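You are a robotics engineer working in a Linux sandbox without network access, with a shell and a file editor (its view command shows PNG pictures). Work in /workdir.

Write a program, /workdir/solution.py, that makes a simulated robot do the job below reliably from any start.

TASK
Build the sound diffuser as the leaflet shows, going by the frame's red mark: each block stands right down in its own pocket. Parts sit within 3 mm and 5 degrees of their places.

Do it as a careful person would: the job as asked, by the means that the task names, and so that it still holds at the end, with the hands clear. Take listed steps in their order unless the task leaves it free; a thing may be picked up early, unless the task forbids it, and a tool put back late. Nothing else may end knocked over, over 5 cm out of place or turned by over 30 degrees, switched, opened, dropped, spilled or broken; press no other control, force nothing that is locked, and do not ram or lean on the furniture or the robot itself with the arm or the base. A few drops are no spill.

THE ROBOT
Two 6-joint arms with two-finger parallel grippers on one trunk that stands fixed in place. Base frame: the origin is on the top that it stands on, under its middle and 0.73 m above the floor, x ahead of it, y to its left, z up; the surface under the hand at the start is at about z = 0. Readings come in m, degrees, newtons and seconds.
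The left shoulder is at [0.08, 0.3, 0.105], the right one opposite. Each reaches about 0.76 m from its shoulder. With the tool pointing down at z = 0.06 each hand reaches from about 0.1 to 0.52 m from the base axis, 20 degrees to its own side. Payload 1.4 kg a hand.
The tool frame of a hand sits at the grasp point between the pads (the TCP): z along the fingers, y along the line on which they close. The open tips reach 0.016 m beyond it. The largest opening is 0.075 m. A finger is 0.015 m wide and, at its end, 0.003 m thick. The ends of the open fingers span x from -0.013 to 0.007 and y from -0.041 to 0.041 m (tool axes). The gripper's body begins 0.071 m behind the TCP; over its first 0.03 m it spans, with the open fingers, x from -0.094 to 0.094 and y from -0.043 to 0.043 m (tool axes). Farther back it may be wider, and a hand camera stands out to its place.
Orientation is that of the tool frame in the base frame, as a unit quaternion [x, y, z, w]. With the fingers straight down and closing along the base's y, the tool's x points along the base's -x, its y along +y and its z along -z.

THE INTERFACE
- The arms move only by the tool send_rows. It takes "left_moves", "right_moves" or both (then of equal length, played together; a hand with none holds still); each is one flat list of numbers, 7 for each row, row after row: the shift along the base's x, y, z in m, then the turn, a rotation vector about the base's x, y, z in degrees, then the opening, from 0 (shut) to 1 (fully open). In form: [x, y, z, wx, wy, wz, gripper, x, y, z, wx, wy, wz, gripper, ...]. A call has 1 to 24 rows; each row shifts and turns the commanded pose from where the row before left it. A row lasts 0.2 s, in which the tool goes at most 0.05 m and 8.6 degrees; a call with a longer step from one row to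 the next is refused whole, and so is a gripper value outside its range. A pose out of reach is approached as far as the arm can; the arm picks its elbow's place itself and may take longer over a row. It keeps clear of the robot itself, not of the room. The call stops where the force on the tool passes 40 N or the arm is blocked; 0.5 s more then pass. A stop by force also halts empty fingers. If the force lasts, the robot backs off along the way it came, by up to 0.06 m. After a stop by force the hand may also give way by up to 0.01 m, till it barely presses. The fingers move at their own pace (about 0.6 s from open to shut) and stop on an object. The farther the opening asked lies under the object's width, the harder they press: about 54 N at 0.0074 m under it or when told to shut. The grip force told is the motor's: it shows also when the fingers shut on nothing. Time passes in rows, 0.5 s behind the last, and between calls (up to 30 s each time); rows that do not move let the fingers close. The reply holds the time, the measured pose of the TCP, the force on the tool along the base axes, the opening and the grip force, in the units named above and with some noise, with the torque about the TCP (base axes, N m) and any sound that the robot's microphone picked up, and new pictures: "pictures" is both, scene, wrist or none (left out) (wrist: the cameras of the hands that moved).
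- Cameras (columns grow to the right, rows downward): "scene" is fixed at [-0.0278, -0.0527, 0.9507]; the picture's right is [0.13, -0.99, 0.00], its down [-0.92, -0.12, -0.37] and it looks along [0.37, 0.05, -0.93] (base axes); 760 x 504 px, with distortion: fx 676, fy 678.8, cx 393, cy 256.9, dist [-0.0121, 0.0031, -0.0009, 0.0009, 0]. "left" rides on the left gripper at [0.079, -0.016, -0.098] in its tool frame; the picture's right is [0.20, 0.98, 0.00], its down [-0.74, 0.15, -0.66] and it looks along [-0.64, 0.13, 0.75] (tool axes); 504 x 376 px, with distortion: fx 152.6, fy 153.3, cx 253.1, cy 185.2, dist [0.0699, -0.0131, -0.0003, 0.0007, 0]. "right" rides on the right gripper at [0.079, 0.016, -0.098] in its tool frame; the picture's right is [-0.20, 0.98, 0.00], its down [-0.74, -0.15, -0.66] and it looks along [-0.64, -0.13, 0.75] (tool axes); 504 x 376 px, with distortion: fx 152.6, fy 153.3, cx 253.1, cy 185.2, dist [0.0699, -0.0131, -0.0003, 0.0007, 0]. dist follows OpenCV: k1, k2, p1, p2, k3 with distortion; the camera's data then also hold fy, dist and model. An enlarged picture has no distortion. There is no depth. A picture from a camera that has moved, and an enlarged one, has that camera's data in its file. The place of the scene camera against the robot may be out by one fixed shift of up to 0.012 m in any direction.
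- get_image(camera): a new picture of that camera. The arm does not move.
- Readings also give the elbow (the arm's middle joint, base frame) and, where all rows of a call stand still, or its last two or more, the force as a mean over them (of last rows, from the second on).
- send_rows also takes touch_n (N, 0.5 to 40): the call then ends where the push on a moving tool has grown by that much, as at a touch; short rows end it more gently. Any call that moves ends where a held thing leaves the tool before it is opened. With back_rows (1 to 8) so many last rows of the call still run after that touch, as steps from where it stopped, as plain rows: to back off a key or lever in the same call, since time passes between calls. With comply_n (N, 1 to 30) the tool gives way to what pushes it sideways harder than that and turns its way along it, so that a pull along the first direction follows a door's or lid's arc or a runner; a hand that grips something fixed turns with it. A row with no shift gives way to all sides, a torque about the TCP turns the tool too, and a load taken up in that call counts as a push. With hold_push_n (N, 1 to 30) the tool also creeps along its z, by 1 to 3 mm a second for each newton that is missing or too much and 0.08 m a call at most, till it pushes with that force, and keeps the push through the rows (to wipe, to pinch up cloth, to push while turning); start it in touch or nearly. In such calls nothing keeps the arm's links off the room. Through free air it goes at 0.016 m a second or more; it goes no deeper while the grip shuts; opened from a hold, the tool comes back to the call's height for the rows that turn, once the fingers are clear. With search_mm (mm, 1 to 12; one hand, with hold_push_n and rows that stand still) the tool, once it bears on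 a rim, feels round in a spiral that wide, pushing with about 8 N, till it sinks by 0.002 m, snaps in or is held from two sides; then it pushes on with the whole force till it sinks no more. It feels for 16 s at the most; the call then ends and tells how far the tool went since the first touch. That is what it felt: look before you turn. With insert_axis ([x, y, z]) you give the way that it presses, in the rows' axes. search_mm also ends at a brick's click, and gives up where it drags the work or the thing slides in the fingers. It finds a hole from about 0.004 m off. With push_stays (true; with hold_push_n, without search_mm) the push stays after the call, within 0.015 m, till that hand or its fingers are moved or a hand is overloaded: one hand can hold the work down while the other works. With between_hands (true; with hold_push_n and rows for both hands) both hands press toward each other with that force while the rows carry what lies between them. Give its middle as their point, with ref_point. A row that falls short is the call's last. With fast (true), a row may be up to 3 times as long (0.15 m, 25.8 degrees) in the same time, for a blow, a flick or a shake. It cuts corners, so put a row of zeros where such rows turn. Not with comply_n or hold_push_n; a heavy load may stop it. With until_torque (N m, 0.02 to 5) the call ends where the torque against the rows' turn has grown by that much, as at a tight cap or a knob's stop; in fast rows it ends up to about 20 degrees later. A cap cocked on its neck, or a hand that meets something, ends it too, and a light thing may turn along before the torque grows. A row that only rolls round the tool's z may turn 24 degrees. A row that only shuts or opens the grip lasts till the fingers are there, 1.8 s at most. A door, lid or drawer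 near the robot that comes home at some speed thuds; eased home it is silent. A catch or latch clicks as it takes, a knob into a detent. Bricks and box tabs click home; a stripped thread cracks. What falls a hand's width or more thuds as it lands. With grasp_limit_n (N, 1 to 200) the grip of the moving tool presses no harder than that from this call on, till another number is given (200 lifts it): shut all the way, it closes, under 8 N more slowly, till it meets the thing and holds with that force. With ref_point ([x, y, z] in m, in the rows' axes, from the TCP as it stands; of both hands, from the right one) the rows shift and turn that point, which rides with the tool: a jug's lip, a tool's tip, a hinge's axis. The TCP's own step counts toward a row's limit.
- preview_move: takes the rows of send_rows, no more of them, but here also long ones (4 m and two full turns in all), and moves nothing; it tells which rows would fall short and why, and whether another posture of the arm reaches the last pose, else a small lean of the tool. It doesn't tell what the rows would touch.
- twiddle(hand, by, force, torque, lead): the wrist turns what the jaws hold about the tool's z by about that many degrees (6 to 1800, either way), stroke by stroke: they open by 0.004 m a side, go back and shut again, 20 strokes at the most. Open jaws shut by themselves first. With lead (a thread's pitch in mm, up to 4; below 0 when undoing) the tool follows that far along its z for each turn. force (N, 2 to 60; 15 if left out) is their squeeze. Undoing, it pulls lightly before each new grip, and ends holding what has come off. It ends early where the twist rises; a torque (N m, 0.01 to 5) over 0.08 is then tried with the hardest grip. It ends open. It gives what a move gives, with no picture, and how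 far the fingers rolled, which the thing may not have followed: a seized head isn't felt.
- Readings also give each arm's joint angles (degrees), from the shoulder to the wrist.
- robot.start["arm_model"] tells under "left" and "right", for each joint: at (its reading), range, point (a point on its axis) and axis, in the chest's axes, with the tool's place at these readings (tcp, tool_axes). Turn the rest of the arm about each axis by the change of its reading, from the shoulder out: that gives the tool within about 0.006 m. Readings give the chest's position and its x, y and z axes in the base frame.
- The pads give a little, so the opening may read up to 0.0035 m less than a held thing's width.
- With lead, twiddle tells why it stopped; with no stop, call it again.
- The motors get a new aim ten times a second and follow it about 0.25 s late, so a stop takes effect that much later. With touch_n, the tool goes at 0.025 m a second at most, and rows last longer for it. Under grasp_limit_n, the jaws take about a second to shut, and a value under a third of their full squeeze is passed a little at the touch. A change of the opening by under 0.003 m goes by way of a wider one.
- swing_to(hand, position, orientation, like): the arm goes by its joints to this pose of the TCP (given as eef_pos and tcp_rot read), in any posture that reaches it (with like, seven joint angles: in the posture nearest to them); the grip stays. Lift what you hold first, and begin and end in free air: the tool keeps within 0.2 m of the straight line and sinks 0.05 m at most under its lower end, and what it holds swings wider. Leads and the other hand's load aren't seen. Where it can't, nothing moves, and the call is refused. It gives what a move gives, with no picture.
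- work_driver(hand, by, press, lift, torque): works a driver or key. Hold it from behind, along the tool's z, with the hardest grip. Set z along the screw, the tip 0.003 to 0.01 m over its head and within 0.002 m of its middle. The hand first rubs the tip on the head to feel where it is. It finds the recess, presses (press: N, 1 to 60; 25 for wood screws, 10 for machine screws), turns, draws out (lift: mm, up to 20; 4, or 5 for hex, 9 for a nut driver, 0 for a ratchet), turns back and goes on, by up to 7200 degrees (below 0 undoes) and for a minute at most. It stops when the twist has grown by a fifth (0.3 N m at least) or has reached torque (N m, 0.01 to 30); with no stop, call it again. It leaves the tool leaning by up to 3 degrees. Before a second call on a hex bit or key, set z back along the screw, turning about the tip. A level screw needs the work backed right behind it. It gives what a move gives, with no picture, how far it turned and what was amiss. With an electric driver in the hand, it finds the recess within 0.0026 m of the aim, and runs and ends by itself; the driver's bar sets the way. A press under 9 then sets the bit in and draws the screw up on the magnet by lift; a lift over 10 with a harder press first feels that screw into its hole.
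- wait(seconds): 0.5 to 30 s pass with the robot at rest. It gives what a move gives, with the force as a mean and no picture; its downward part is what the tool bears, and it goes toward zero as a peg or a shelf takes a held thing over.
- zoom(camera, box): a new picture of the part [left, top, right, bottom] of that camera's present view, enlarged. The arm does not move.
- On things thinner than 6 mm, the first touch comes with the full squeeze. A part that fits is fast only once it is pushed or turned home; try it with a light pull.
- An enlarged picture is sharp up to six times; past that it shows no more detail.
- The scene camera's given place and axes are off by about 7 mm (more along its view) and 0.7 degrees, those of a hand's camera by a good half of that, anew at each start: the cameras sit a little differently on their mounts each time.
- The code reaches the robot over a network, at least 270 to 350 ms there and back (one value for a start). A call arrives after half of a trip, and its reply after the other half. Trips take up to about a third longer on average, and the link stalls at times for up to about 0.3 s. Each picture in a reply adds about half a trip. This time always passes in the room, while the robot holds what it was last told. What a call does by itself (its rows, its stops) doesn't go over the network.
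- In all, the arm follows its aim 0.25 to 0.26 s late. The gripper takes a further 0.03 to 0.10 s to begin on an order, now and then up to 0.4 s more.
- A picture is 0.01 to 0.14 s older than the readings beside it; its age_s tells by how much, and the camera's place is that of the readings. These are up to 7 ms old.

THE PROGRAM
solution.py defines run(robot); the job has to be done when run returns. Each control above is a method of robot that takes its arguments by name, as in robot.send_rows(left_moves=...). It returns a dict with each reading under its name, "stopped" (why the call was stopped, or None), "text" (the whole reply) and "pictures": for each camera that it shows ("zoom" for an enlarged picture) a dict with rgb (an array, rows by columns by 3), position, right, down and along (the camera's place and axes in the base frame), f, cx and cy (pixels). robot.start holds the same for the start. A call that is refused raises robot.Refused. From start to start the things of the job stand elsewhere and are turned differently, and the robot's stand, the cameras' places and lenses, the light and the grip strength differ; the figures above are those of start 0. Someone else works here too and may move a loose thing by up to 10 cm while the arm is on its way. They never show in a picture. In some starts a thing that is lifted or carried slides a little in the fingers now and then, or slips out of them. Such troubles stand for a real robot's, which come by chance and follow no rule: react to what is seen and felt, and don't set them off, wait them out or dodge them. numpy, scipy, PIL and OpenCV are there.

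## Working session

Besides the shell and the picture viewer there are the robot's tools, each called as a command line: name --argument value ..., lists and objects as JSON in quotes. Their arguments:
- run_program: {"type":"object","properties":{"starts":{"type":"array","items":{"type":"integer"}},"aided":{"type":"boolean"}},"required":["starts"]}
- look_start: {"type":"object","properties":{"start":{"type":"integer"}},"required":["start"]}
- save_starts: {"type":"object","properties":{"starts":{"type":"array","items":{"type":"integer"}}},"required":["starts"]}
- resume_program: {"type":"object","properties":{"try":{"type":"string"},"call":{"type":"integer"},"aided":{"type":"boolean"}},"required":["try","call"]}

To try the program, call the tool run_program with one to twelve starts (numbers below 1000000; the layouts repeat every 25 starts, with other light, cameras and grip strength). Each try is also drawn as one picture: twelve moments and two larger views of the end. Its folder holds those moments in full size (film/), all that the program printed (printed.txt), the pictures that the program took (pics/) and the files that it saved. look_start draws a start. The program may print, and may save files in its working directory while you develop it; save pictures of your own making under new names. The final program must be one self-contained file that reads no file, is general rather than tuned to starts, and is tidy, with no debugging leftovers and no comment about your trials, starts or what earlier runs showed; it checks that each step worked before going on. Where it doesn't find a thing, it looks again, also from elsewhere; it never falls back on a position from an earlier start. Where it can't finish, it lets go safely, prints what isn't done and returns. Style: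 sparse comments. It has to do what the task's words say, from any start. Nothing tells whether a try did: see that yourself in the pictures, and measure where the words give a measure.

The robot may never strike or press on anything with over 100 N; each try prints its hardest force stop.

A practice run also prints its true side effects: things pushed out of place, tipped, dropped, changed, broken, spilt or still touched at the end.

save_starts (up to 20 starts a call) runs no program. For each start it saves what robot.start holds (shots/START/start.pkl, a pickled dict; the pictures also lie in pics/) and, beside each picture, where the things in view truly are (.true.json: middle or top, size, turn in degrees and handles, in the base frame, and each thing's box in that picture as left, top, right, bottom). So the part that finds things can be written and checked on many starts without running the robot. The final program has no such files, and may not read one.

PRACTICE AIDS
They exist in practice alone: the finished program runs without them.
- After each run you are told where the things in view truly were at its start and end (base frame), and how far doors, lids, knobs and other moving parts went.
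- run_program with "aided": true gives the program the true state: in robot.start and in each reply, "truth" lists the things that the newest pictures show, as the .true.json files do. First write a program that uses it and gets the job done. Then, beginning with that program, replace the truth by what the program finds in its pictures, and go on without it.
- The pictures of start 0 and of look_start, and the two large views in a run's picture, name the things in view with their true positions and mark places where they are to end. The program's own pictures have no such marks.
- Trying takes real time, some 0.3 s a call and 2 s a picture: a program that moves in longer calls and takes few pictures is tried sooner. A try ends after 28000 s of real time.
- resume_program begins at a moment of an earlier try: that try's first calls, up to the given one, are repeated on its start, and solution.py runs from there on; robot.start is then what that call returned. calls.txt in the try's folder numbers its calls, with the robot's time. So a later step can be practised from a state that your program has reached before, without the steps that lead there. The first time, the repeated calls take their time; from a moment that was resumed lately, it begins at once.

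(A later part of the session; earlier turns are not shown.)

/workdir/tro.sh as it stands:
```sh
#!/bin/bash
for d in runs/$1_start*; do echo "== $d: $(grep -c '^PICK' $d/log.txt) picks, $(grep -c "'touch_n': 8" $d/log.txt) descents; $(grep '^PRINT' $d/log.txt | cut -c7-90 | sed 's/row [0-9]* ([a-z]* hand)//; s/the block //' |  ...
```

run_program --starts '[54000,55001,56002,57003,58007,59011,60012,61014,62016,63019,64021,65022]'

```text
start 54000: the program ran to its end; ended at 712 s after 429 calls; force stops 0; side effects: none; picture: runs/039_start54000/film.png
truly, at the start (base frame, m): diffuser frame middle [0.275, 0.037, 0.016], turned -89.0 degrees; short block middle [0.177, -0.158, 0.015], turned -58.0 degrees; short block middle [0.113, 0.113, 0.015], turned -77.0 degrees; short block middle [0.413, 0.343, 0.015], turned -94.0 degrees; short block middle [0.436, 0.119, 0.015], turned -107.0 degrees; medium block middle [0.458, -0.029, 0.028], turned -91.0 degrees; medium block middle [0.394, -0.152, 0.028], turned -103.0 degrees; medium block middle [0.157, 0.288, 0.028], turned -114.0 degrees; medium block middle [0.312, -0.253, 0.028], turned -77.0 degrees; long block middle [0.474, -0.106, 0.04], turned 72.0 degrees; long block middle [0.316, 0.208, 0.04], turned -95.0 degrees; long block middle [0.323, 0.301, 0.04], turned -107.0 degrees; long block middle [0.393, -0.256, 0.04], turned -102.0 degrees; extra long block middle [0.482, -0.246, 0.053], turned -96.0 degrees; extra long block middle [0.231, -0.254, 0.053], turned -70.0 degrees; extra long block middle [0.448, 0.197, 0.053], turned 27.0 degrees
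truly, at the end (base frame, m): diffuser frame middle [0.275, 0.037, 0.016], turned -89.0 degrees; short block middle [0.205, 0.012, 0.033], turned 2.0 degrees; short block middle [0.3, -0.033, 0.033], turned -88.0 degrees; short block middle [0.25, 0.106, 0.033], turned -179.0 degrees; short block middle [0.344, 0.062, 0.033], turned -89.0 degrees; medium block middle [0.298, 0.061, 0.046], turned -88.0 degrees; medium block middle [0.347, -0.031, 0.046], turned -88.0 degrees; medium block middle [0.203, 0.105, 0.046], turned -179.0 degrees; medium block middle [0.252, 0.013, 0.046], turned -89.0 degrees; long block middle [0.299, 0.014, 0.058], turned 92.0 degrees; long block middle [0.344, 0.109, 0.058], turned -89.0 degrees; long block middle [0.253, -0.033, 0.058], turned -179.0 degrees; long block middle [0.204, 0.059, 0.058], turned 2.0 degrees; extra long block middle [0.346, 0.016, 0.071], turned -89.0 degrees; extra long block middle [0.206, -0.035, 0.071], turned 2.0 degrees; extra long block middle [0.297, 0.108, 0.071], turned 1.0 degrees
seated 16 calls 429 sim 711.5 real 1157 cpu 64 troubles []

start 55001: the program ran to its end; ended at 745 s after 466 calls; force stops 0; side effects: none; picture: runs/039_start55001/film.png
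truly, at the start (base frame, m): diffuser frame middle [0.278, -0.012, 0.016], turned -90.0 degrees; short block middle [0.206, -0.175, 0.015], turned -64.0 degrees; short block middle [0.19, 0.184, 0.015], turned -98.0 degrees; short block middle [0.405, 0.278, 0.015], turned -81.0 degrees; short block middle [0.369, 0.14, 0.015], turned -47.0 degrees; medium block middle [0.368, -0.234, 0.028], turned -67.0 degrees; medium block middle [0.321, -0.159, 0.028], turned -116.0 degrees; medium block middle [0.103, 0.168, 0.028], turned 17.0 degrees; medium block middle [0.236, -0.296, 0.028], turned -54.0 degrees; long block middle [0.468, -0.055, 0.04], turned -81.0 degrees; long block middle [0.291, 0.134, 0.04], turned -80.0 degrees; long block middle [0.275, 0.234, 0.04], turned -75.0 degrees; long block middle [0.458, -0.214, 0.04], turned 161.0 degrees; extra long block middle [0.465, -0.291, 0.053], turned -93.0 degrees; extra long block middle [0.117, -0.168, 0.053], turned -92.0 degrees; extra long block middle [0.461, 0.124, 0.053], turned -115.0 degrees
truly, at the end (base frame, m): diffuser frame middle [0.278, -0.012, 0.016], turned -90.0 degrees; short block middle [0.255, 0.059, 0.033], turned 0.0 degrees; short block middle [0.348, 0.012, 0.033], turned -90.0 degrees; short block middle [0.301, -0.082, 0.033], turned 180.0 degrees; short block middle [0.208, -0.034, 0.033], turned -90.0 degrees; medium block middle [0.209, 0.059, 0.046], turned 0.0 degrees; medium block middle [0.255, -0.035, 0.046], turned -90.0 degrees; medium block middle [0.302, 0.012, 0.046], turned 0.0 degrees; medium block middle [0.348, -0.082, 0.046], turned 0.0 degrees; long block middle [0.208, 0.013, 0.058], turned 0.0 degrees; long block middle [0.349, 0.058, 0.058], turned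 -91.0 degrees; long block middle [0.302, -0.035, 0.058], turned -90.0 degrees; long block middle [0.254, -0.081, 0.058], turned 180.0 degrees; extra long block middle [0.208, -0.081, 0.071], turned -90.0 degrees; extra long block middle [0.348, -0.035, 0.071], turned -1.0 degrees; extra long block middle [0.255, 0.012, 0.071], turned -91.0 degrees
seated 16 calls 466 sim 744.4 real 1217 cpu 77 troubles ['extra long block: it has slid in the fingers']

start 56002: the program ran to its end; ended at 665 s after 421 calls; force stops 0; side effects: none; picture: runs/039_start56002/film.png
truly, at the start (base frame, m): diffuser frame middle [0.299, 0.031, 0.016], turned -86.0 degrees; short block middle [0.163, -0.139, 0.015], turned -96.0 degrees; short block middle [0.133, 0.14, 0.015], turned -82.0 degrees; short block middle [0.436, 0.28, 0.015], turned 71.0 degrees; short block middle [0.375, 0.183, 0.015], turned -92.0 degrees; medium block middle [0.364, -0.169, 0.028], turned -104.0 degrees; medium block middle [0.279, -0.144, 0.028], turned -94.0 degrees; medium block middle [0.146, 0.283, 0.028], turned -169.0 degrees; medium block middle [0.237, -0.25, 0.028], turned -48.0 degrees; long block middle [0.456, -0.108, 0.04], turned -86.0 degrees; long block middle [0.292, 0.187, 0.04], turned -96.0 degrees; long block middle [0.257, 0.316, 0.04], turned -74.0 degrees; long block middle [0.404, -0.275, 0.04], turned 159.0 degrees; extra long block middle [0.462, -0.201, 0.053], turned -100.0 degrees; extra long block middle [0.147, -0.216, 0.053], turned -77.0 degrees; extra long block middle [0.46, 0.198, 0.053], turned -97.0 degrees
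truly, at the end (base frame, m): diffuser frame middle [0.299, 0.031, 0.016], turned -86.0 degrees; short block middle [0.231, 0.003, 0.033], turned -86.0 degrees; short block middle [0.326, -0.038, 0.033], turned -86.0 degrees; short block middle [0.271, 0.099, 0.033], turned 4.0 degrees; short block middle [0.367, 0.058, 0.033], turned -86.0 degrees; medium block middle [0.277, 0.006, 0.046], turned -86.0 degrees; medium block middle [0.373, -0.035, 0.046], turned -86.0 degrees; medium block middle [0.224, 0.096, 0.046], turned -177.0 degrees; medium block middle [0.32, 0.055, 0.046], turned 4.0 degrees; long block middle [0.323, 0.009, 0.058], turned -87.0 degrees; long block middle [0.364, 0.105, 0.058], turned -87.0 degrees; long block middle [0.28, -0.041, 0.058], turned -177.0 degrees; long block middle [0.227, 0.049, 0.058], turned -176.0 degrees; extra long block middle [0.37, 0.011, 0.071], turned -87.0 degrees; extra long block middle [0.234, -0.044, 0.071], turned -86.0 degrees; extra long block middle [0.317, 0.102, 0.071], turned -86.0 degrees
seated 16 calls 421 sim 665.1 real 1114 cpu 62 troubles ['extra long block: it has slid in the fingers']

start 57003: the program ran to its end; ended at 799 s after 513 calls; force stops 0; side effects: none; picture: runs/039_start57003/film.png
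truly, at the start (base frame, m): diffuser frame middle [0.369, 0.029, 0.016], turned -100.0 degrees; short block middle [0.193, -0.081, 0.015], turned 100.0 degrees; short block middle [0.124, 0.17, 0.015], turned -48.0 degrees; short block middle [0.556, 0.283, 0.015], turned 3.0 degrees; short block middle [0.381, 0.193, 0.015], turned -98.0 degrees; medium block middle [0.372, -0.139, 0.028], turned -65.0 degrees; medium block middle [0.268, -0.138, 0.028], turned -117.0 degrees; medium block middle [0.228, 0.272, 0.028], turned -71.0 degrees; medium block middle [0.246, -0.233, 0.028], turned -94.0 degrees; long block middle [0.47, -0.176, 0.04], turned -96.0 degrees; long block middle [0.289, 0.202, 0.04], turned -67.0 degrees; long block middle [0.331, 0.295, 0.04], turned 21.0 degrees; long block middle [0.376, -0.22, 0.04], turned -100.0 degrees; extra long block middle [0.442, -0.27, 0.053], turned -106.0 degrees; extra long block middle [0.127, -0.072, 0.053], turned 8.0 degrees; extra long block middle [0.454, 0.196, 0.053], turned -75.0 degrees
truly, at the end (base frame, m): diffuser frame middle [0.368, 0.029, 0.016], turned -100.0 degrees; short block middle [0.357, 0.102, 0.033], turned 80.0 degrees; short block middle [0.295, 0.018, 0.033], turned -10.0 degrees; short block middle [0.38, -0.044, 0.033], turned -10.0 degrees; short block middle [0.442, 0.039, 0.033], turned -100.0 degrees; medium block middle [0.312, 0.109, 0.046], turned -10.0 degrees; medium block middle [0.342, 0.01, 0.046], turned -100.0 degrees; medium block middle [0.396, 0.047, 0.046], turned -100.0 degrees; medium block middle [0.426, -0.052, 0.046], turned -100.0 degrees; long block middle [0.388, 0.001, 0.058], turned -99.0 degrees; long block middle [0.304, 0.063, 0.058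], turned -100.0 degrees; long block middle [0.45, 0.086, 0.058], turned -10.0 degrees; long block middle [0.334, -0.037, 0.058], turned -99.0 degrees; extra long block middle [0.434, -0.006, 0.071], turned -100.0 degrees; extra long block middle [0.35, 0.056, 0.071], turned 80.0 degrees; extra long block middle [0.403, 0.094, 0.071], turned -100.0 degrees
seated 16 calls 513 sim 798.8 real 1265 cpu 114 troubles []

start 58007: the program ran to its end; ended at 860 s after 506 calls; force stops 0; side effects: none; picture: runs/039_start58007/film.png
truly, at the start (base frame, m): diffuser frame middle [0.335, 0.029, 0.016], turned -88.0 degrees; short block middle [0.174, -0.022, 0.015], turned 136.0 degrees; short block middle [0.263, 0.223, 0.015], turned -80.0 degrees; short block middle [0.518, 0.302, 0.015], turned -178.0 degrees; short block middle [0.368, 0.231, 0.015], turned -78.0 degrees; medium block middle [0.394, -0.162, 0.028], turned -60.0 degrees; medium block middle [0.294, -0.141, 0.028], turned -127.0 degrees; medium block middle [0.19, 0.311, 0.028], turned 110.0 degrees; medium block middle [0.306, -0.228, 0.028], turned -94.0 degrees; long block middle [0.468, -0.115, 0.04], turned -94.0 degrees; long block middle [0.175, 0.112, 0.04], turned -86.0 degrees; long block middle [0.312, 0.31, 0.04], turned 27.0 degrees; long block middle [0.379, -0.277, 0.04], turned -166.0 degrees; extra long block middle [0.478, -0.252, 0.053], turned -96.0 degrees; extra long block middle [0.204, -0.222, 0.053], turned -89.0 degrees; extra long block middle [0.457, 0.204, 0.053], turned -68.0 degrees
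truly, at the end (base frame, m): diffuser frame middle [0.335, 0.029, 0.016], turned -88.0 degrees; short block middle [0.361, -0.041, 0.033], turned 92.0 degrees; short block middle [0.405, 0.054, 0.033], turned -88.0 degrees; short block middle [0.266, 0.003, 0.033], turned -178.0 degrees; short block middle [0.31, 0.099, 0.033], turned -88.0 degrees; medium block middle [0.263, 0.096, 0.046], turned 2.0 degrees; medium block middle [0.408, -0.039, 0.046], turned -88.0 degrees; medium block middle [0.313, 0.005, 0.046], turned 2.0 degrees; medium block middle [0.358, 0.053, 0.046], turned -88.0 degrees; long block middle [0.315, -0.042, 0.058], turned -88.0 degrees; long block middle [0.265, 0.05, 0.058], turned -88.0 degrees; long block middle [0.403, 0.102, 0.058], turned 2.0 degrees; long block middle [0.36, 0.006, 0.058], turned -88.0 degrees; extra long block middle [0.311, 0.051, 0.071], turned -88.0 degrees; extra long block middle [0.406, 0.007, 0.071], turned -88.0 degrees; extra long block middle [0.357, 0.099, 0.071], turned -88.0 degrees
seated 16 calls 506 sim 860.0 real 1317 cpu 108 troubles ['extra long block: it has slid in the fingers', 'medium block: it has slid in the fingers', 'extra long block: stopped in row 7 (right hand): the h']

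start 59011: the program ran to its end; ended at 822 s after 501 calls; force stops 0; side effects: none; picture: runs/039_start59011/film.png
truly, at the start (base frame, m): diffuser frame middle [0.327, -0.086, 0.016], turned -88.0 degrees; short block middle [0.147, -0.078, 0.015], turned -116.0 degrees; short block middle [0.104, 0.025, 0.015], turned -122.0 degrees; short block middle [0.368, 0.144, 0.015], turned -65.0 degrees; medium block middle [0.406, -0.258, 0.028], turned -89.0 degrees; medium block middle [0.306, -0.24, 0.028], turned -98.0 degrees; medium block middle [0.154, 0.144, 0.028], turned -76.0 degrees; medium block middle [0.341, -0.314, 0.028], turned -80.0 degrees; long block middle [0.476, -0.246, 0.04], turned -110.0 degrees; long block middle [0.294, 0.063, 0.04], turned -79.0 degrees; long block middle [0.294, 0.19, 0.04], turned -90.0 degrees; long block middle [0.294, -0.386, 0.04], turned 155.0 degrees; extra long block middle [0.454, -0.334, 0.053], turned -78.0 degrees; extra long block middle [0.188, -0.345, 0.053], turned -88.0 degrees; extra long block middle [0.462, 0.066, 0.053], turned 26.0 degrees; extra long block middle [0.403, 0.215, 0.053], turned -90.0 degrees
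truly, at the end (base frame, m): diffuser frame middle [0.327, -0.086, 0.016], turned -88.0 degrees; short block middle [0.258, -0.112, 0.033], turned -88.0 degrees; short block middle [0.396, -0.059, 0.033], turned -178.0 degrees; short block middle [0.353, -0.155, 0.033], turned -87.0 degrees; short block middle [0.301, -0.017, 0.033], turned -88.0 degrees; medium block middle [0.305, -0.11, 0.046], turned -87.0 degrees; medium block middle [0.4, -0.153, 0.046], turned -88.0 degrees; medium block middle [0.349, -0.061, 0.046], turned -88.0 degrees; medium block middle [0.254, -0.019, 0.046], turned 2.0 degrees; long block middle [0.256, -0.065, 0.058], turned -88.0 degrees; long block middle [0.394, -0.013, 0.058], turned -88.0 degrees; long block middle [0.351, -0.109, 0.058], turned -88.0 degrees; long block middle [0.306, -0.157, 0.058], turned -177.0 degrees; extra long block middle [0.398, -0.106, 0.071], turned -88.0 degrees; extra long block middle [0.303, -0.064, 0.071], turned 2.0 degrees; extra long block middle [0.347, -0.015, 0.071], turned 2.0 degrees
seated 16 calls 501 sim 821.5 real 1276 cpu 91 troubles ['short block: a block is not where it was', 'extra long block: stopped in row 8 (left hand): the he', 'extra long block: a block is not where it was']

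start 60012: the program ran to its end; ended at 693 s after 425 calls; force stops 0; side effects: none; picture: runs/039_start60012/film.png
truly, at the start (base frame, m): diffuser frame middle [0.238, -0.028, 0.016], turned -92.0 degrees; short block middle [0.063, -0.078, 0.015], turned 106.0 degrees; short block middle [0.138, 0.137, 0.015], turned -55.0 degrees; short block middle [0.413, 0.249, 0.015], turned -91.0 degrees; short block middle [0.325, 0.14, 0.015], turned -97.0 degrees; medium block middle [0.344, -0.206, 0.028], turned -78.0 degrees; medium block middle [0.265, -0.188, 0.028], turned -130.0 degrees; medium block middle [0.172, 0.244, 0.028], turned -107.0 degrees; medium block middle [0.155, -0.29, 0.028], turned -75.0 degrees; long block middle [0.395, -0.138, 0.04], turned -80.0 degrees; long block middle [0.252, 0.16, 0.04], turned -78.0 degrees; long block middle [0.255, 0.255, 0.04], turned -71.0 degrees; long block middle [0.361, -0.297, 0.04], turned -96.0 degrees; extra long block middle [0.444, -0.291, 0.053], turned -115.0 degrees; extra long block middle [0.084, -0.145, 0.053], turned -87.0 degrees; extra long block middle [0.402, 0.072, 0.053], turned -81.0 degrees
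truly, at the end (base frame, m): diffuser frame middle [0.236, -0.028, 0.016], turned -93.0 degrees; short block middle [0.166, -0.048, 0.033], turned 87.0 degrees; short block middle [0.308, -0.007, 0.033], turned -3.0 degrees; short block middle [0.216, 0.044, 0.033], turned -93.0 degrees; short block middle [0.257, -0.099, 0.033], turned -92.0 degrees; medium block middle [0.17, 0.046, 0.046], turned -3.0 degrees; medium block middle [0.303, -0.101, 0.046], turned -93.0 degrees; medium block middle [0.261, -0.006, 0.046], turned 177.0 degrees; medium block middle [0.212, -0.05, 0.046], turned -3.0 degrees; long block middle [0.168, -0.001, 0.058], turned -3.0 degrees; long block middle [0.21, -0.097, 0.058], turned -93.0 degrees; long block middle [0.259, -0.052, 0.058], turned -93.0 degrees; long block middle [0.31, 0.039, 0.058], turned -3.0 degrees; extra long block middle [0.163, -0.095, 0.071], turned -93.0 degrees; extra long block middle [0.305, -0.054, 0.071], turned -3.0 degrees; extra long block middle [0.263, 0.041, 0.071], turned -93.0 degrees
seated 16 calls 425 sim 693.3 real 1171 cpu 64 troubles ['short block: the block is not made out', 'long block: it has slid in the fingers']

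start 61014: the program ran to its end; ended at 980 s after 579 calls; force stops 0; side effects: none; picture: runs/039_start61014/film.png
truly, at the start (base frame, m): diffuser frame middle [0.343, -0.004, 0.016], turned -87.0 degrees; short block middle [0.184, -0.159, 0.015], turned -24.0 degrees; short block middle [0.179, 0.001, 0.015], turned -42.0 degrees; short block middle [0.542, 0.247, 0.015], turned -9.0 degrees; short block middle [0.348, 0.153, 0.015], turned -85.0 degrees; medium block middle [0.365, -0.17, 0.028], turned -77.0 degrees; medium block middle [0.187, -0.085, 0.028], turned -92.0 degrees; medium block middle [0.192, 0.197, 0.028], turned 167.0 degrees; medium block middle [0.256, -0.165, 0.028], turned -84.0 degrees; long block middle [0.465, -0.209, 0.04], turned -115.0 degrees; long block middle [0.285, 0.16, 0.04], turned -86.0 degrees; long block middle [0.303, 0.27, 0.04], turned -91.0 degrees; long block middle [0.398, -0.297, 0.04], turned -178.0 degrees; extra long block middle [0.481, -0.296, 0.053], turned 127.0 degrees; extra long block middle [0.221, -0.257, 0.053], turned -85.0 degrees; extra long block middle [0.456, 0.157, 0.053], turned -96.0 degrees
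truly, at the end (base frame, m): diffuser frame middle [0.343, -0.004, 0.016], turned -87.0 degrees; short block middle [0.316, 0.065, 0.033], turned -87.0 degrees; short block middle [0.37, -0.073, 0.033], turned -87.0 degrees; short block middle [0.274, -0.031, 0.033], turned -87.0 degrees; short block middle [0.412, 0.022, 0.033], turned -87.0 degrees; medium block middle [0.416, -0.071, 0.046], turned -87.0 degrees; medium block middle [0.321, -0.029, 0.046], turned -88.0 degrees; medium block middle [0.365, 0.02, 0.046], turned 3.0 degrees; medium block middle [0.27, 0.062, 0.046], turned 2.0 degrees; long block middle [0.323, -0.075, 0.058], turned -87.0 degrees; long block middle [0.41, 0.069, 0.058], turned -88.0 degrees; long block middle [0.367, -0.026, 0.058], turned -87.0 degrees; long block middle [0.272, 0.016, 0.058], turned -87.0 degrees; extra long block middle [0.414, -0.025, 0.071], turned -177.0 degrees; extra long block middle [0.276, -0.077, 0.071], turned -87.0 degrees; extra long block middle [0.319, 0.018, 0.071], turned -88.0 degrees
seated 16 calls 579 sim 979.6 real 1469 cpu 96 troubles ['medium block: stopped in row 8 (left hand): the held t', 'medium block: stopped in row 18 (right hand): the held', 'medium block: stopped in row 8 (right hand): the held ']

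start 62016: the program ran to its end; ended at 739 s after 455 calls; force stops 0; side effects: none; picture: runs/039_start62016/film.png
truly, at the start (base frame, m): diffuser frame middle [0.31, -0.065, 0.016], turned -84.0 degrees; short block middle [0.187, -0.245, 0.015], turned 64.0 degrees; short block middle [0.176, 0.098, 0.015], turned -54.0 degrees; short block middle [0.478, 0.167, 0.015], turned -75.0 degrees; short block middle [0.381, 0.095, 0.015], turned -79.0 degrees; medium block middle [0.481, -0.165, 0.028], turned -85.0 degrees; medium block middle [0.318, -0.223, 0.028], turned -120.0 degrees; medium block middle [0.072, 0.08, 0.028], turned 144.0 degrees; medium block middle [0.309, -0.345, 0.028], turned -102.0 degrees; long block middle [0.473, -0.231, 0.04], turned -6.0 degrees; long block middle [0.312, 0.092, 0.04], turned -76.0 degrees; long block middle [0.263, 0.174, 0.04], turned -119.0 degrees; long block middle [0.394, -0.353, 0.04], turned -112.0 degrees; extra long block middle [0.483, -0.333, 0.053], turned -83.0 degrees; extra long block middle [0.196, -0.319, 0.053], turned -107.0 degrees; extra long block middle [0.478, 0.038, 0.053], turned -98.0 degrees
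truly, at the end (base frame, m): diffuser frame middle [0.31, -0.065, 0.016], turned -84.0 degrees; short block middle [0.28, 0.002, 0.033], turned 96.0 degrees; short block middle [0.377, -0.035, 0.033], turned -84.0 degrees; short block middle [0.242, -0.095, 0.033], turned -85.0 degrees; short block middle [0.34, -0.133, 0.033], turned -84.0 degrees; medium block middle [0.289, -0.091, 0.046], turned 6.0 degrees; medium block middle [0.331, -0.039, 0.046], turned -84.0 degrees; medium block middle [0.387, -0.129, 0.046], turned 5.0 degrees; medium block middle [0.233, -0.002, 0.046], turned 6.0 degrees; long block middle [0.373, 0.012, 0.058], turned 5.0 degrees; long block middle [0.293, -0.137, 0.058], turned -84.0 degrees; long block middle [0.335, -0.086, 0.058], turned -174.0 degrees; long block middle [0.238, -0.049, 0.058], turned -84.0 degrees; extra long block middle [0.326, 0.006, 0.071], turned -84.0 degrees; extra long block middle [0.382, -0.082, 0.071], turned -175.0 degrees; extra long block middle [0.247, -0.142, 0.071], turned -174.0 degrees
seated 16 calls 455 sim 738.5 real 1209 cpu 81 troubles ['long block: it has slid in the fingers']

start 63019: the program ran to its end; ended at 526 s after 346 calls; force stops 0; side effects: none; picture: runs/039_start63019/film.png
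truly, at the start (base frame, m): diffuser frame middle [0.359, 0.042, 0.016], turned -85.0 degrees; short block middle [0.146, -0.175, 0.015], turned -73.0 degrees; short block middle [0.171, 0.132, 0.015], turned -130.0 degrees; short block middle [0.475, 0.286, 0.015], turned -94.0 degrees; short block middle [0.383, 0.193, 0.015], turned -95.0 degrees; medium block middle [0.381, -0.184, 0.028], turned -80.0 degrees; medium block middle [0.288, -0.148, 0.028], turned -106.0 degrees; medium block middle [0.152, 0.305, 0.028], turned 8.0 degrees; medium block middle [0.241, -0.25, 0.028], turned -94.0 degrees; long block middle [0.461, -0.144, 0.04], turned -106.0 degrees; long block middle [0.311, 0.198, 0.04], turned -73.0 degrees; long block middle [0.282, 0.303, 0.04], turned -79.0 degrees; long block middle [0.313, -0.299, 0.04], turned -126.0 degrees; extra long block middle [0.472, -0.26, 0.053], turned -55.0 degrees; extra long block middle [0.093, -0.101, 0.053], turned -86.0 degrees; extra long block middle [0.458, 0.195, 0.053], turned -91.0 degrees
truly, at the end (base frame, m): diffuser frame middle [0.359, 0.042, 0.016], turned -85.0 degrees; short block middle [0.292, 0.012, 0.033], turned -85.0 degrees; short block middle [0.389, -0.026, 0.033], turned -175.0 degrees; short block middle [0.33, 0.11, 0.033], turned -85.0 degrees; short block middle [0.427, 0.072, 0.033], turned -85.0 degrees; medium block middle [0.435, -0.021, 0.046], turned -85.0 degrees; medium block middle [0.283, 0.105, 0.046], turned -85.0 degrees; medium block middle [0.152, 0.305, 0.028], turned 8.0 degrees; medium block middle [0.338, 0.017, 0.046], turned -85.0 degrees; long block middle [0.461, -0.144, 0.04], turned -106.0 degrees; long block middle [0.311, 0.198, 0.04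], turned -73.0 degrees; long block middle [0.282, 0.303, 0.04], turned -79.0 degrees; long block middle [0.313, -0.299, 0.04], turned -126.0 degrees; extra long block middle [0.472, -0.26, 0.053], turned -55.0 degrees; extra long block middle [0.093, -0.101, 0.053], turned -86.0 degrees; extra long block middle [0.458, 0.195, 0.053], turned -91.0 degrees
seated 7 calls 346 sim 526.1 real 846 cpu 58 troubles ['medium block: the fingers do not get down to the block', 'no place to look from', 'no place to look from', 'no place to look from', 'no place to look from']

start 64021: the program ran to its end; ended at 776 s after 456 calls; force stops 0; side effects: none; picture: runs/039_start64021/film.png
truly, at the start (base frame, m): diffuser frame middle [0.314, -0.053, 0.016], turned -92.0 degrees; short block middle [0.069, -0.111, 0.015], turned 11.0 degrees; short block middle [0.151, -0.009, 0.015], turned -117.0 degrees; short block middle [0.521, 0.197, 0.015], turned 96.0 degrees; short block middle [0.474, 0.004, 0.015], turned -93.0 degrees; medium block middle [0.37, -0.255, 0.028], turned -116.0 degrees; medium block middle [0.284, -0.222, 0.028], turned -85.0 degrees; medium block middle [0.12, 0.089, 0.028], turned -144.0 degrees; medium block middle [0.287, -0.302, 0.028], turned -61.0 degrees; long block middle [0.441, -0.206, 0.04], turned -79.0 degrees; long block middle [0.313, 0.108, 0.04], turned -83.0 degrees; long block middle [0.3, 0.172, 0.04], turned -98.0 degrees; long block middle [0.394, -0.338, 0.04], turned 79.0 degrees; extra long block middle [0.459, -0.299, 0.053], turned -98.0 degrees; extra long block middle [0.217, -0.315, 0.053], turned -75.0 degrees; extra long block middle [0.473, 0.074, 0.053], turned 38.0 degrees
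truly, at the end (base frame, m): diffuser frame middle [0.314, -0.053, 0.016], turned -92.0 degrees; short block middle [0.293, 0.017, 0.033], turned -2.0 degrees; short block middle [0.386, -0.032, 0.033], turned 179.0 degrees; short block middle [0.244, -0.074, 0.033], turned 88.0 degrees; short block middle [0.336, -0.124, 0.033], turned -92.0 degrees; medium block middle [0.291, -0.076, 0.046], turned -92.0 degrees; medium block middle [0.382, -0.126, 0.046], turned -92.0 degrees; medium block middle [0.339, -0.031, 0.046], turned -92.0 degrees; medium block middle [0.247, 0.019, 0.046], turned -92.0 degrees; long block middle [0.245, -0.028, 0.058], turned -2.0 degrees; long block middle [0.387, 0.014, 0.058], turned -92.0 degrees; long block middle [0.337, -0.077, 0.058], turned -92.0 degrees; long block middle [0.289, -0.123, 0.058], turned 88.0 degrees; extra long block middle [0.384, -0.079, 0.071], turned -92.0 degrees; extra long block middle [0.292, -0.029, 0.071], turned -2.0 degrees; extra long block middle [0.242, -0.121, 0.071], turned -2.0 degrees
seated 16 calls 456 sim 776.2 real 1239 cpu 95 troubles []

start 65022: the program ran to its end; ended at 774 s after 486 calls; force stops 0; side effects: none; picture: runs/039_start65022/film.png
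truly, at the start (base frame, m): diffuser frame middle [0.346, -0.001, 0.016], turned -92.0 degrees; short block middle [0.124, -0.063, 0.015], turned -134.0 degrees; short block middle [0.157, 0.017, 0.015], turned -122.0 degrees; short block middle [0.575, 0.243, 0.015], turned -146.0 degrees; short block middle [0.38, 0.153, 0.015], turned -101.0 degrees; medium block middle [0.367, -0.182, 0.028], turned -93.0 degrees; medium block middle [0.266, -0.18, 0.028], turned -82.0 degrees; medium block middle [0.24, 0.247, 0.028], turned 6.0 degrees; medium block middle [0.306, -0.293, 0.028], turned -79.0 degrees; long block middle [0.459, -0.191, 0.04], turned -68.0 degrees; long block middle [0.29, 0.158, 0.04], turned -65.0 degrees; long block middle [0.303, 0.231, 0.04], turned -86.0 degrees; long block middle [0.379, -0.294, 0.04], turned -86.0 degrees; extra long block middle [0.46, -0.296, 0.053], turned -61.0 degrees; extra long block middle [0.118, -0.17, 0.053], turned -130.0 degrees; extra long block middle [0.461, 0.17, 0.053], turned -88.0 degrees
truly, at the end (base frame, m): diffuser frame middle [0.346, -0.001, 0.016], turned -92.0 degrees; short block middle [0.368, -0.072, 0.033], turned 179.0 degrees; short block middle [0.325, 0.07, 0.033], turned -92.0 degrees; short block middle [0.417, 0.02, 0.033], turned 179.0 degrees; short block middle [0.275, -0.023, 0.033], turned -92.0 degrees; medium block middle [0.414, -0.073, 0.046], turned -92.0 degrees; medium block middle [0.278, 0.071, 0.046], turned -2.0 degrees; medium block middle [0.37, 0.022, 0.046], turned -1.0 degrees; medium block middle [0.322, -0.024, 0.046], turned -91.0 degrees; long block middle [0.277, 0.024, 0.058], turned -1.0 degrees; long block middle [0.369, -0.025, 0.058],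 turned -92.0 degrees; long block middle [0.418, 0.067, 0.058], turned -91.0 degrees; long block middle [0.321, -0.071, 0.058], turned -1.0 degrees; extra long block middle [0.415, -0.026, 0.071], turned -1.0 degrees; extra long block middle [0.274, -0.069, 0.071], turned -91.0 degrees; extra long block middle [0.371, 0.068, 0.071], turned -92.0 degrees
seated 16 calls 486 sim 773.9 real 1229 cpu 93 troubles []
```

```bash
cd /workdir && ./tro.sh 039 | cut -c1-330; n=$(grep -n "do not get down" runs/039_start63019/log.txt | head -1 | cut -d: -f1); sed -n "$((n-22)),$((n+40))p" runs/039_start63019/log.txt | cut -c1-230
```

```text
== runs/039_start54000: 17 picks, 17 descents; 1 All sixteen blocks stand in their pockets.;
== runs/039_start55001: 17 picks, 18 descents; 1 extra long block: it has slid in the fingers;1 All sixteen blocks stand in their pockets.;
== runs/039_start56002: 17 picks, 16 descents; 1 extra long block: it has slid in the fingers;1 All sixteen blocks stand in their pockets.;
== runs/039_start57003: 20 picks, 17 descents; 1 All sixteen blocks stand in their pockets.;
== runs/039_start58007: 20 picks, 16 descents; 1 medium block: it has slid in the fingers;1 extra long block: stopped in : the held thing left the tool; the c;1 extra long block: it has slid in the fingers;1 All sixteen blocks stand in their pockets.;
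== runs/039_start59011: 21 picks, 17 descents; 1 short block: a block is not where it was;1 extra long block: stopped in : the held thing left the tool; the co;1 extra long block: a block is not where it was;1 All sixteen blocks stand in their pockets.;
== runs/039_start60012: 18 picks, 16 descents; 1 short block: is not made out;1 long block: it has slid in the fingers;1 All sixteen blocks stand in their pockets.;
== runs/039_start61014: 24 picks, 16 descents; 1 medium block: stopped in : the held thing left the tool; the comman;1 medium block: stopped in : the held thing left the tool; the comma;1 medium block: stopped in : the held thing left the tool; the comm;1 All sixteen blocks stand in their pockets.;
== runs/039_start62016: 17 picks, 16 descents; 1 long block: it has slid in the fingers;1 All sixteen blocks stand in their pockets.;
== runs/039_start63019: 8 picks, 9 descents; 7 no place to look from;2 the arm falls short;1 medium block: the fingers do not get down to the block;1 Blocks that are not in their pockets: medium, long, long, long, long, extra long, ex;
== runs/039_start64021: 18 picks, 16 descents; 1 All sixteen blocks stand in their pockets.;
== runs/039_start65022: 19 picks, 17 descents; 1 All sixteen blocks stand in their pockets.;
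      see frame True 0.68/0.92 0.68/0.92 [-0.1, 0.0, 0.7] [0.3, 0.0, -0.0]
    => foot [1.34, -0.58, -0.37] tilt [-0.3, 0.1] yaw -0.0 held [1.0, -0.3, 23.7]
  #202 t358 r 3   tcp [429.0, -25.0, 68.0] miss [-0.4, 0.1, 0.1] F [1.2, 1.2, 0.4] gap 0.0491 foot [0.95, -0.44, -0.23] tilt [-0.3, 0.0] yaw -0.3
  #203 t360 r 7   tcp [430.0, -24.0, 122.0] miss [0.8, 0.5, 3.2] F [-0.9, -1.2, -0.5] gap 0.0491 
  #204 look r f 360 drift [0.3, -0.1, -0.7]
      see frame True 0.72/0.93 0.73/0.93 [-0.1, 0.3, 0.4] [0.1, 0.2, -0.1]
SEATED b5 True [-0.0, -0.2, -0.0] [0.0, 0.0]
DETOUR [('b6', [153.0, 302.0, 28.0])]
   detour b6
PICK left b6 [153.0, 302.0, 28.0] lean -45 q [-52.0, 8.0, 137.0, 76.0, -18.0, 26.0] cost 1.2 cpu 47
SLIDE to [170.0, 258.0, 28.0]
  #206 t363 l 3   tcp [296.0, 357.0, 273.0] miss [-0.8, -0.2, -0.4] F [-0.2, -0.2, 0.1] gap 0.0551 
  #207 t367 r 17   tcp [292.0, -370.0, 272.0] miss [0.4, -1.1, -2.0] F [0.6, 0.4, 1.6] gap 0.0491 
  #208 t372 l 20   tcp [156.0, 288.0, 87.0] miss [1.1, -1.4, 0.4] F [0.0, -0.4, 0.3] gap 0.0551 
  #209 look l f 333 drift [0.8, -0.7, -0.3]
      see frame None [0.0, -0.0, 0.0] [-0.0, -0.0, -0.0]
  #210 t374 l 2   tcp [156.0, 289.0, 85.0] miss [0.9, -1.5, -1.3] F [0.6, 0.2, 0.5] gap 0.0551 
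  #211 look l f 699 drift [0.8, -0.7, -0.3]
      see frame None [0.0, 0.0, -0.0] [-0.0, -0.0, -0.0]
  #212 t376 l 3 {'touch_n': 12} out of reach tcp [155.0, 291.0, 83.0] miss [-0.7, 1.0, 16.2] F [-0.2, 0.9, 1.7] gap 0.0551 
  #212 t376 l 1   tcp [155.0, 291.0, 83.0] miss [0.0, 0.0, 0.0] F [-0.2, 0.9, 1.7] gap 0.0551 
FORGET b6 [153.0, 303.0, 28.0]
!! Trouble in slide the fingers do not get down to the block
PRINT medium block: the fingers do not get down to the block
  #213 t377 l 3   tcp [155.0, 291.0, 83.0] miss [0.0, -0.1, -0.5] F [-0.1, 0.0, 0.0] gap 0.0551 
  #214 t378 l 3  out of reach tcp [155.0, 291.0, 83.0] miss [-0.1, -0.1, -10.2] F [1.1, 0.6, -0.2] gap 0.0551 
SEARCH [0.15290647 0.30254857 0.0278502 ]
VIEW left [150.0, 298.0, 20.0]
  #215 t379 l 37  out of reach tcp [155.0, 291.0, 83.0] miss [-98.1, 86.5, -68.3] F [0.0, -0.7, 0.2] gap 0.0551 
  #216 t380 l 41  out of reach tcp [155.0, 291.0, 83.0] miss [-98.1, 86.5, -68.3] F [-0.7, 0.0, 0.5] gap 0.0551 
  #217 t381 l 38  out of reach tcp [155.0, 291.0, 83.0] miss [-98.1, 86.5, -68.3] F [-0.4, -0.3, 1.7] gap 0.0551 
!! Trouble in travel the arm falls short
  #218 t382 l 13  out of reach tcp [155.0, 291.0, 83.0] miss [-93.9, -9.4, -97.9] F [-0.8, 0.7, 0.7] gap 0.0551 
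  #219 t383 l 13  out of reach tcp [154.0, 291.0, 83.0] miss [-94.0, -9.4, -97.9] F [0.3, -0.7, 0.6] gap 0.0551 
  #220 t384 l 13  out of reach tcp [154.0, 291.0, 83.0] miss [-94.0, -9.4, -97.9] F [0.2, 0.3, 0.6] gap 0.0551 
!! Trouble in travel the arm falls short
  #221 t386 l 11  out of reach tcp [154.0, 291.0, 83.0] miss [-149.1, -62.3, -97.3] F [0.4, 0.4, 0.6] gap 0.0551 
  #222 t387 l 11  out of reach tcp [154.0, 291.0, 83.0] miss [-149.1, -62.3, -97.3] F [0.8, 0.0, 0.1] gap 0.0551 
  #223 t388 l 11  out of reach tcp [154.0, 291.0, 83.0] miss [-149.1, -62.3, -97.3] F [0.2, 0.4, 0.8] gap 0.0551 
!! Trouble in travel the arm falls short
  #224 t389 l 13  out of reach tcp [154.0, 291.0, 83.0] miss [-114.4, -13.6, -126.3] F [0.5, -0.3, -0.6] gap 0.0551 
  #225 t390 l 13  out of reach tcp [154.0, 291.0, 83.0] miss [-114.4, -13.6, -126.3] F [0.3, -0.1, 0.7] gap 0.0551 
  #226 t391 l 13  out of reach tcp [154.0, 291.0, 83.0] miss [-114.4, -13.6, -126.3] F [0.1, 0.2, 0.5] gap 0.0551 
!! Trouble in travel the arm falls short
  #227 t392 l 44  out of reach tcp [154.0, 291.0, 83.0] miss [-143.2, 15.6, -218.5] F [-0.4, 0.8, 0.9] gap 0.0551 
  #228 t393 l 44  out of reach tcp [154.0, 291.0, 83.0] miss [-143.2, 15.7, -218.5] F [0.2, 0.5, 0.6] gap 0.0551 
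  #229 t394 l 44  out of reach tcp [154.0, 291.0, 83.0] miss [-143.2, 15.7, -218.5] F [0.4, 0.5, 0.5] gap 0.0551 
!! Trouble in travel the arm falls short
  #230 t396 l 15  out of reach tcp [154.0, 291.0, 83.0] miss [-10.5, -72.5, -74.2] F [0.5, 0.5, -0.2] gap 0.0551 
  #231 t397 l 15  out of reach tcp [154.0, 291.0, 83.0] miss [-10.5, -72.5, -74.2] F [-0.6, 0.1, 1.1] gap 0.0551 
  #232 t398 l 15  out of reach tcp [154.0, 291.0, 83.0] miss [-10.5, -72.5, -74.2] F [0.1, 0.3, 0.5] gap 0.0551 
!! Trouble in travel the arm falls short
!! Trouble in view no place to look from
PRINT no place to look from
SEARCH [0.15290647 0.30254857 0.0278502 ]
VIEW left [150.0, 298.0, 20.0]
  #233 t399 l 38  out of reach tcp [154.0, 291.0, 82.0] miss [-55.2, 106.7, -105.9] F [0.4, -0.1, 0.4] gap 0.0551 
  #234 t400 l 47  out of reach tcp [154.0, 291.0, 82.0] miss [-55.2, 106.7, -105.9] F [-0.2, 0.6, 0.4] gap 0.0551 
  #235 t401 l 29  out of reach tcp [154.0, 291.0, 82.0] miss [-55.3, 106.7, -105.9] F [-0.2, -0.1, 1.4] gap 0.0551 
!! Trouble in travel the arm falls short
  #236 t402 l 29  out of reach tcp [154.0, 291.0, 82.0] miss [41.3, 167.7, -104.7] F [0.2, 0.5, 0.2] gap 0.0551 
  #237 t403 l 29  out of reach tcp [154.0, 291.0, 82.0] miss [41.3, 167.7, -104.7] F [0.0, 0.9, 0.1] gap 0.0551 
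  #238 t404 l 29  out of reach tcp [154.0, 291.0, 82.0] miss [41.3, 167.7, -104.7] F [0.4, 0.2, 0.7] gap 0.0551 
```

View /workdir/runs/039_start63019/film.png

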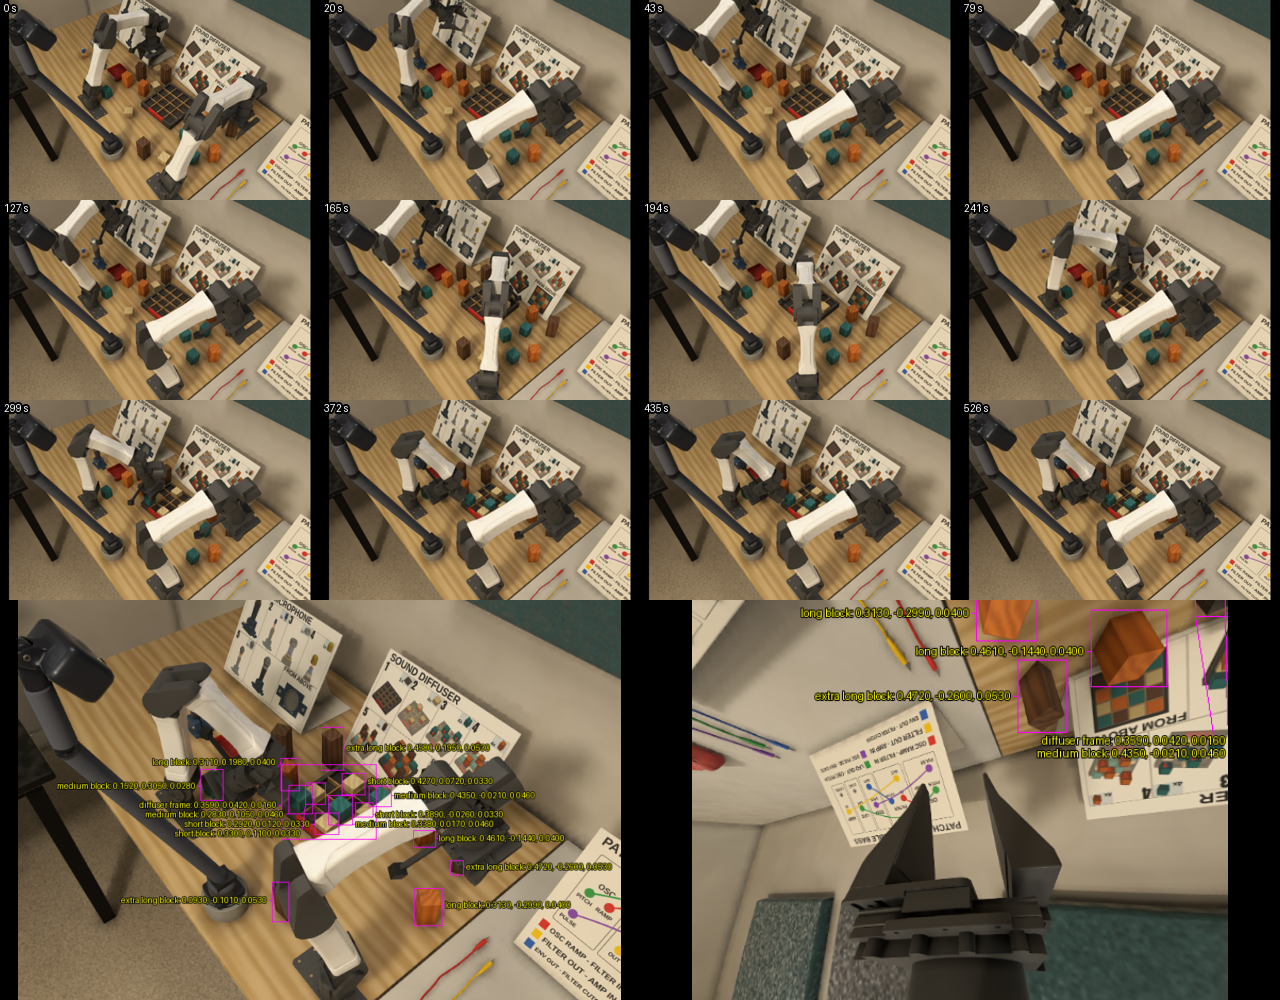

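```bash
cd /workdir && cat src/move.py
```

```text
# ---------------------------------------------------------------- the robot

class Arms:
    """Sends moves, takes pictures and keeps the readings."""

    def __init__(self, robot, world):
        self.robot, self.world = robot, world
        self.grip = {h: OPENING for h in HANDS}
        self.reply = robot.start

    def call(self, control, **arguments):
        try:
            return getattr(self.robot, control)(**arguments)
        except self.robot.Refused as why:
            raise Trouble(f"refused: {why}")

    def note(self, reply):
        self.reply = reply
        for h in HANDS:
            self.world.reading[h] = read_pose(reply, h)

    def gap(self, hand):
        return self.reply[hand + "_finger_gap"]

    def q(self, hand):
        return self.world.kin[hand].inverse(self.world.reading[hand])

    def rows(self, hand, poses):
        rows = []
        for last, T in zip(poses, poses[1:]):
            rows += [*(T[:3, 3] - last[:3, 3]), *(rotvec(T[:3, :3] @ last[:3, :3].T) / RAD), self.grip[hand] / OPENING]
        return {hand + "_moves": [float(v) for v in rows]}

    def send(self, hand, poses, **options):
        """Makes the steps between the motor poses, a row each. Returns why it stopped early, or None."""
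        for k in range(0, len(poses) - 1, 24):
            self.note(self.call("send_rows", **self.rows(hand, poses[k:k + 25]), **options))
            why = self.reply["stopped"] or next((s for s in SHORTFALLS if s in self.reply["text"]), None)
            if why:
                return why
        return None

    def allows(self, hand, column):
        """Whether the controller would let the hand down the column, even a little nearer to the shoulder."""
        kin = self.world.kin[hand]
        nearer = turns(Z, column[0][0]) @ [-0.003, 0, -0.002]
        poses = list(kin.forward(np.linspace(self.q(hand), column[-1], 8)))
        poses += [shifted(kin.forward(q), nearer) for q in column[::-1]]
        text = self.call("preview_move", **self.rows(hand, poses))["text"]
        short = re.search(r"fall short: rows?([\d, ]+)", text)
        # An arm that is in the way now will be parked before this one moves.
        if not short or "other arm" in text and not self.world.parked(OTHER[hand]):
            return True
        return all(int(row) < 8 for row in re.findall(r"\d+", short[1]))

    def follow(self, hand, legs, step=0.04):
        """Goes along the legs of a route, with a short rest at the end of each. False if the arm falls short."""
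        poses = [self.world.reading[hand]]
        for leg in legs:
            if len(leg) > 1:
                poses += thin([poses[-1], *self.world.kin[hand].forward(np.array(leg[1:]))], step)[1:]
                poses.append(poses[-1])
        why = self.send(hand, poses)
        if why and why not in SHORTFALLS:
            raise Trouble(why)
        return not why

    def steer(self, hand, T, step=0.015, **options):
        """One straight move toward the true tool pose T."""
        return self.send(hand, thin([self.world.reading[hand], self.world.motor_pose(hand, T)], step), **options)

    def rest(self, hand, **options):
        return self.send(hand, [self.world.reading[hand]] * 3, **options)

    def set_gap(self, hand, gap):
        self.grip[hand] = gap
        self.rest(hand)

    def scene(self):
        return Picture(self.call("get_image", camera="scene")["pictures"]["scene"], "scene", self.world.tint["scene"])

    def look(self, hand, pts):
        """An enlarged picture of the points from the hand's camera."""
        w, lens = self.world, self.robot.start["pictures"][hand]
        c = apply(inv(w.tool(hand) @ w.mounted(hand)), pts)
        size = np.array(lens["rgb"].shape[1::-1])
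        px = np.clip(c[:, :2] / np.maximum(c[:, 2:], 0.02) * lens["f"] + [lens["cx"], lens["cy"]], 0, size)
        half = size * np.clip((np.ptp(px, axis=0) / size).max(), 0.2, 0.8) / 2
        middle = np.clip((px.min(0) + px.max(0)) / 2, half, size - half)
        box = [int(v) for v in np.r_[middle - half, middle + half]]
        pic = self.call("zoom", camera=hand, box=box)["pictures"]["zoom"]
        w.reading[hand] = camera_pose(pic) @ inv(w.eye[hand])
        w.new_posture(hand)
        return self.wrap(pic, hand)

    def wrap(self, pic, hand):
        w = self.world
        picture = Picture(pic, hand, w.tint[hand], w.reading[hand], inv(w.mounted(hand)), self.gap(hand))
        picture.T = w.camera(picture)
        return picture


SHORTFALLS = ("out of reach", "robot's body")


def thin(poses, step):
    """As few rows as keep close to the poses and within a row's limits."""
    dense = poses[:1]
    for T in poses[1:]:
        shift, turn = apart(dense[-1], T)
        n = int(max(shift / step, turn / (7.5 * RAD))) + 1
        dense += [blend(dense[-1], T, (k + 1) / n) for k in range(n)]
    rows, i = dense[:1], 0
    while i < len(dense) - 1:
        j = i + 1
        while j < len(dense) - 1:
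            shift, turn = apart(dense[i], dense[j + 1])
            middle = blend(dense[(i + j + 1) // 2], dense[(i + j + 2) // 2], 0.5)
            bow = apart(blend(dense[i], dense[j + 1], 0.5), middle)
            if shift > step or turn > 7.5 * RAD or bow[0] > 0.003 or bow[1] > 1 * RAD:
                break
            j += 1
        rows.append(dense[j])
        i = j
    return rows
```

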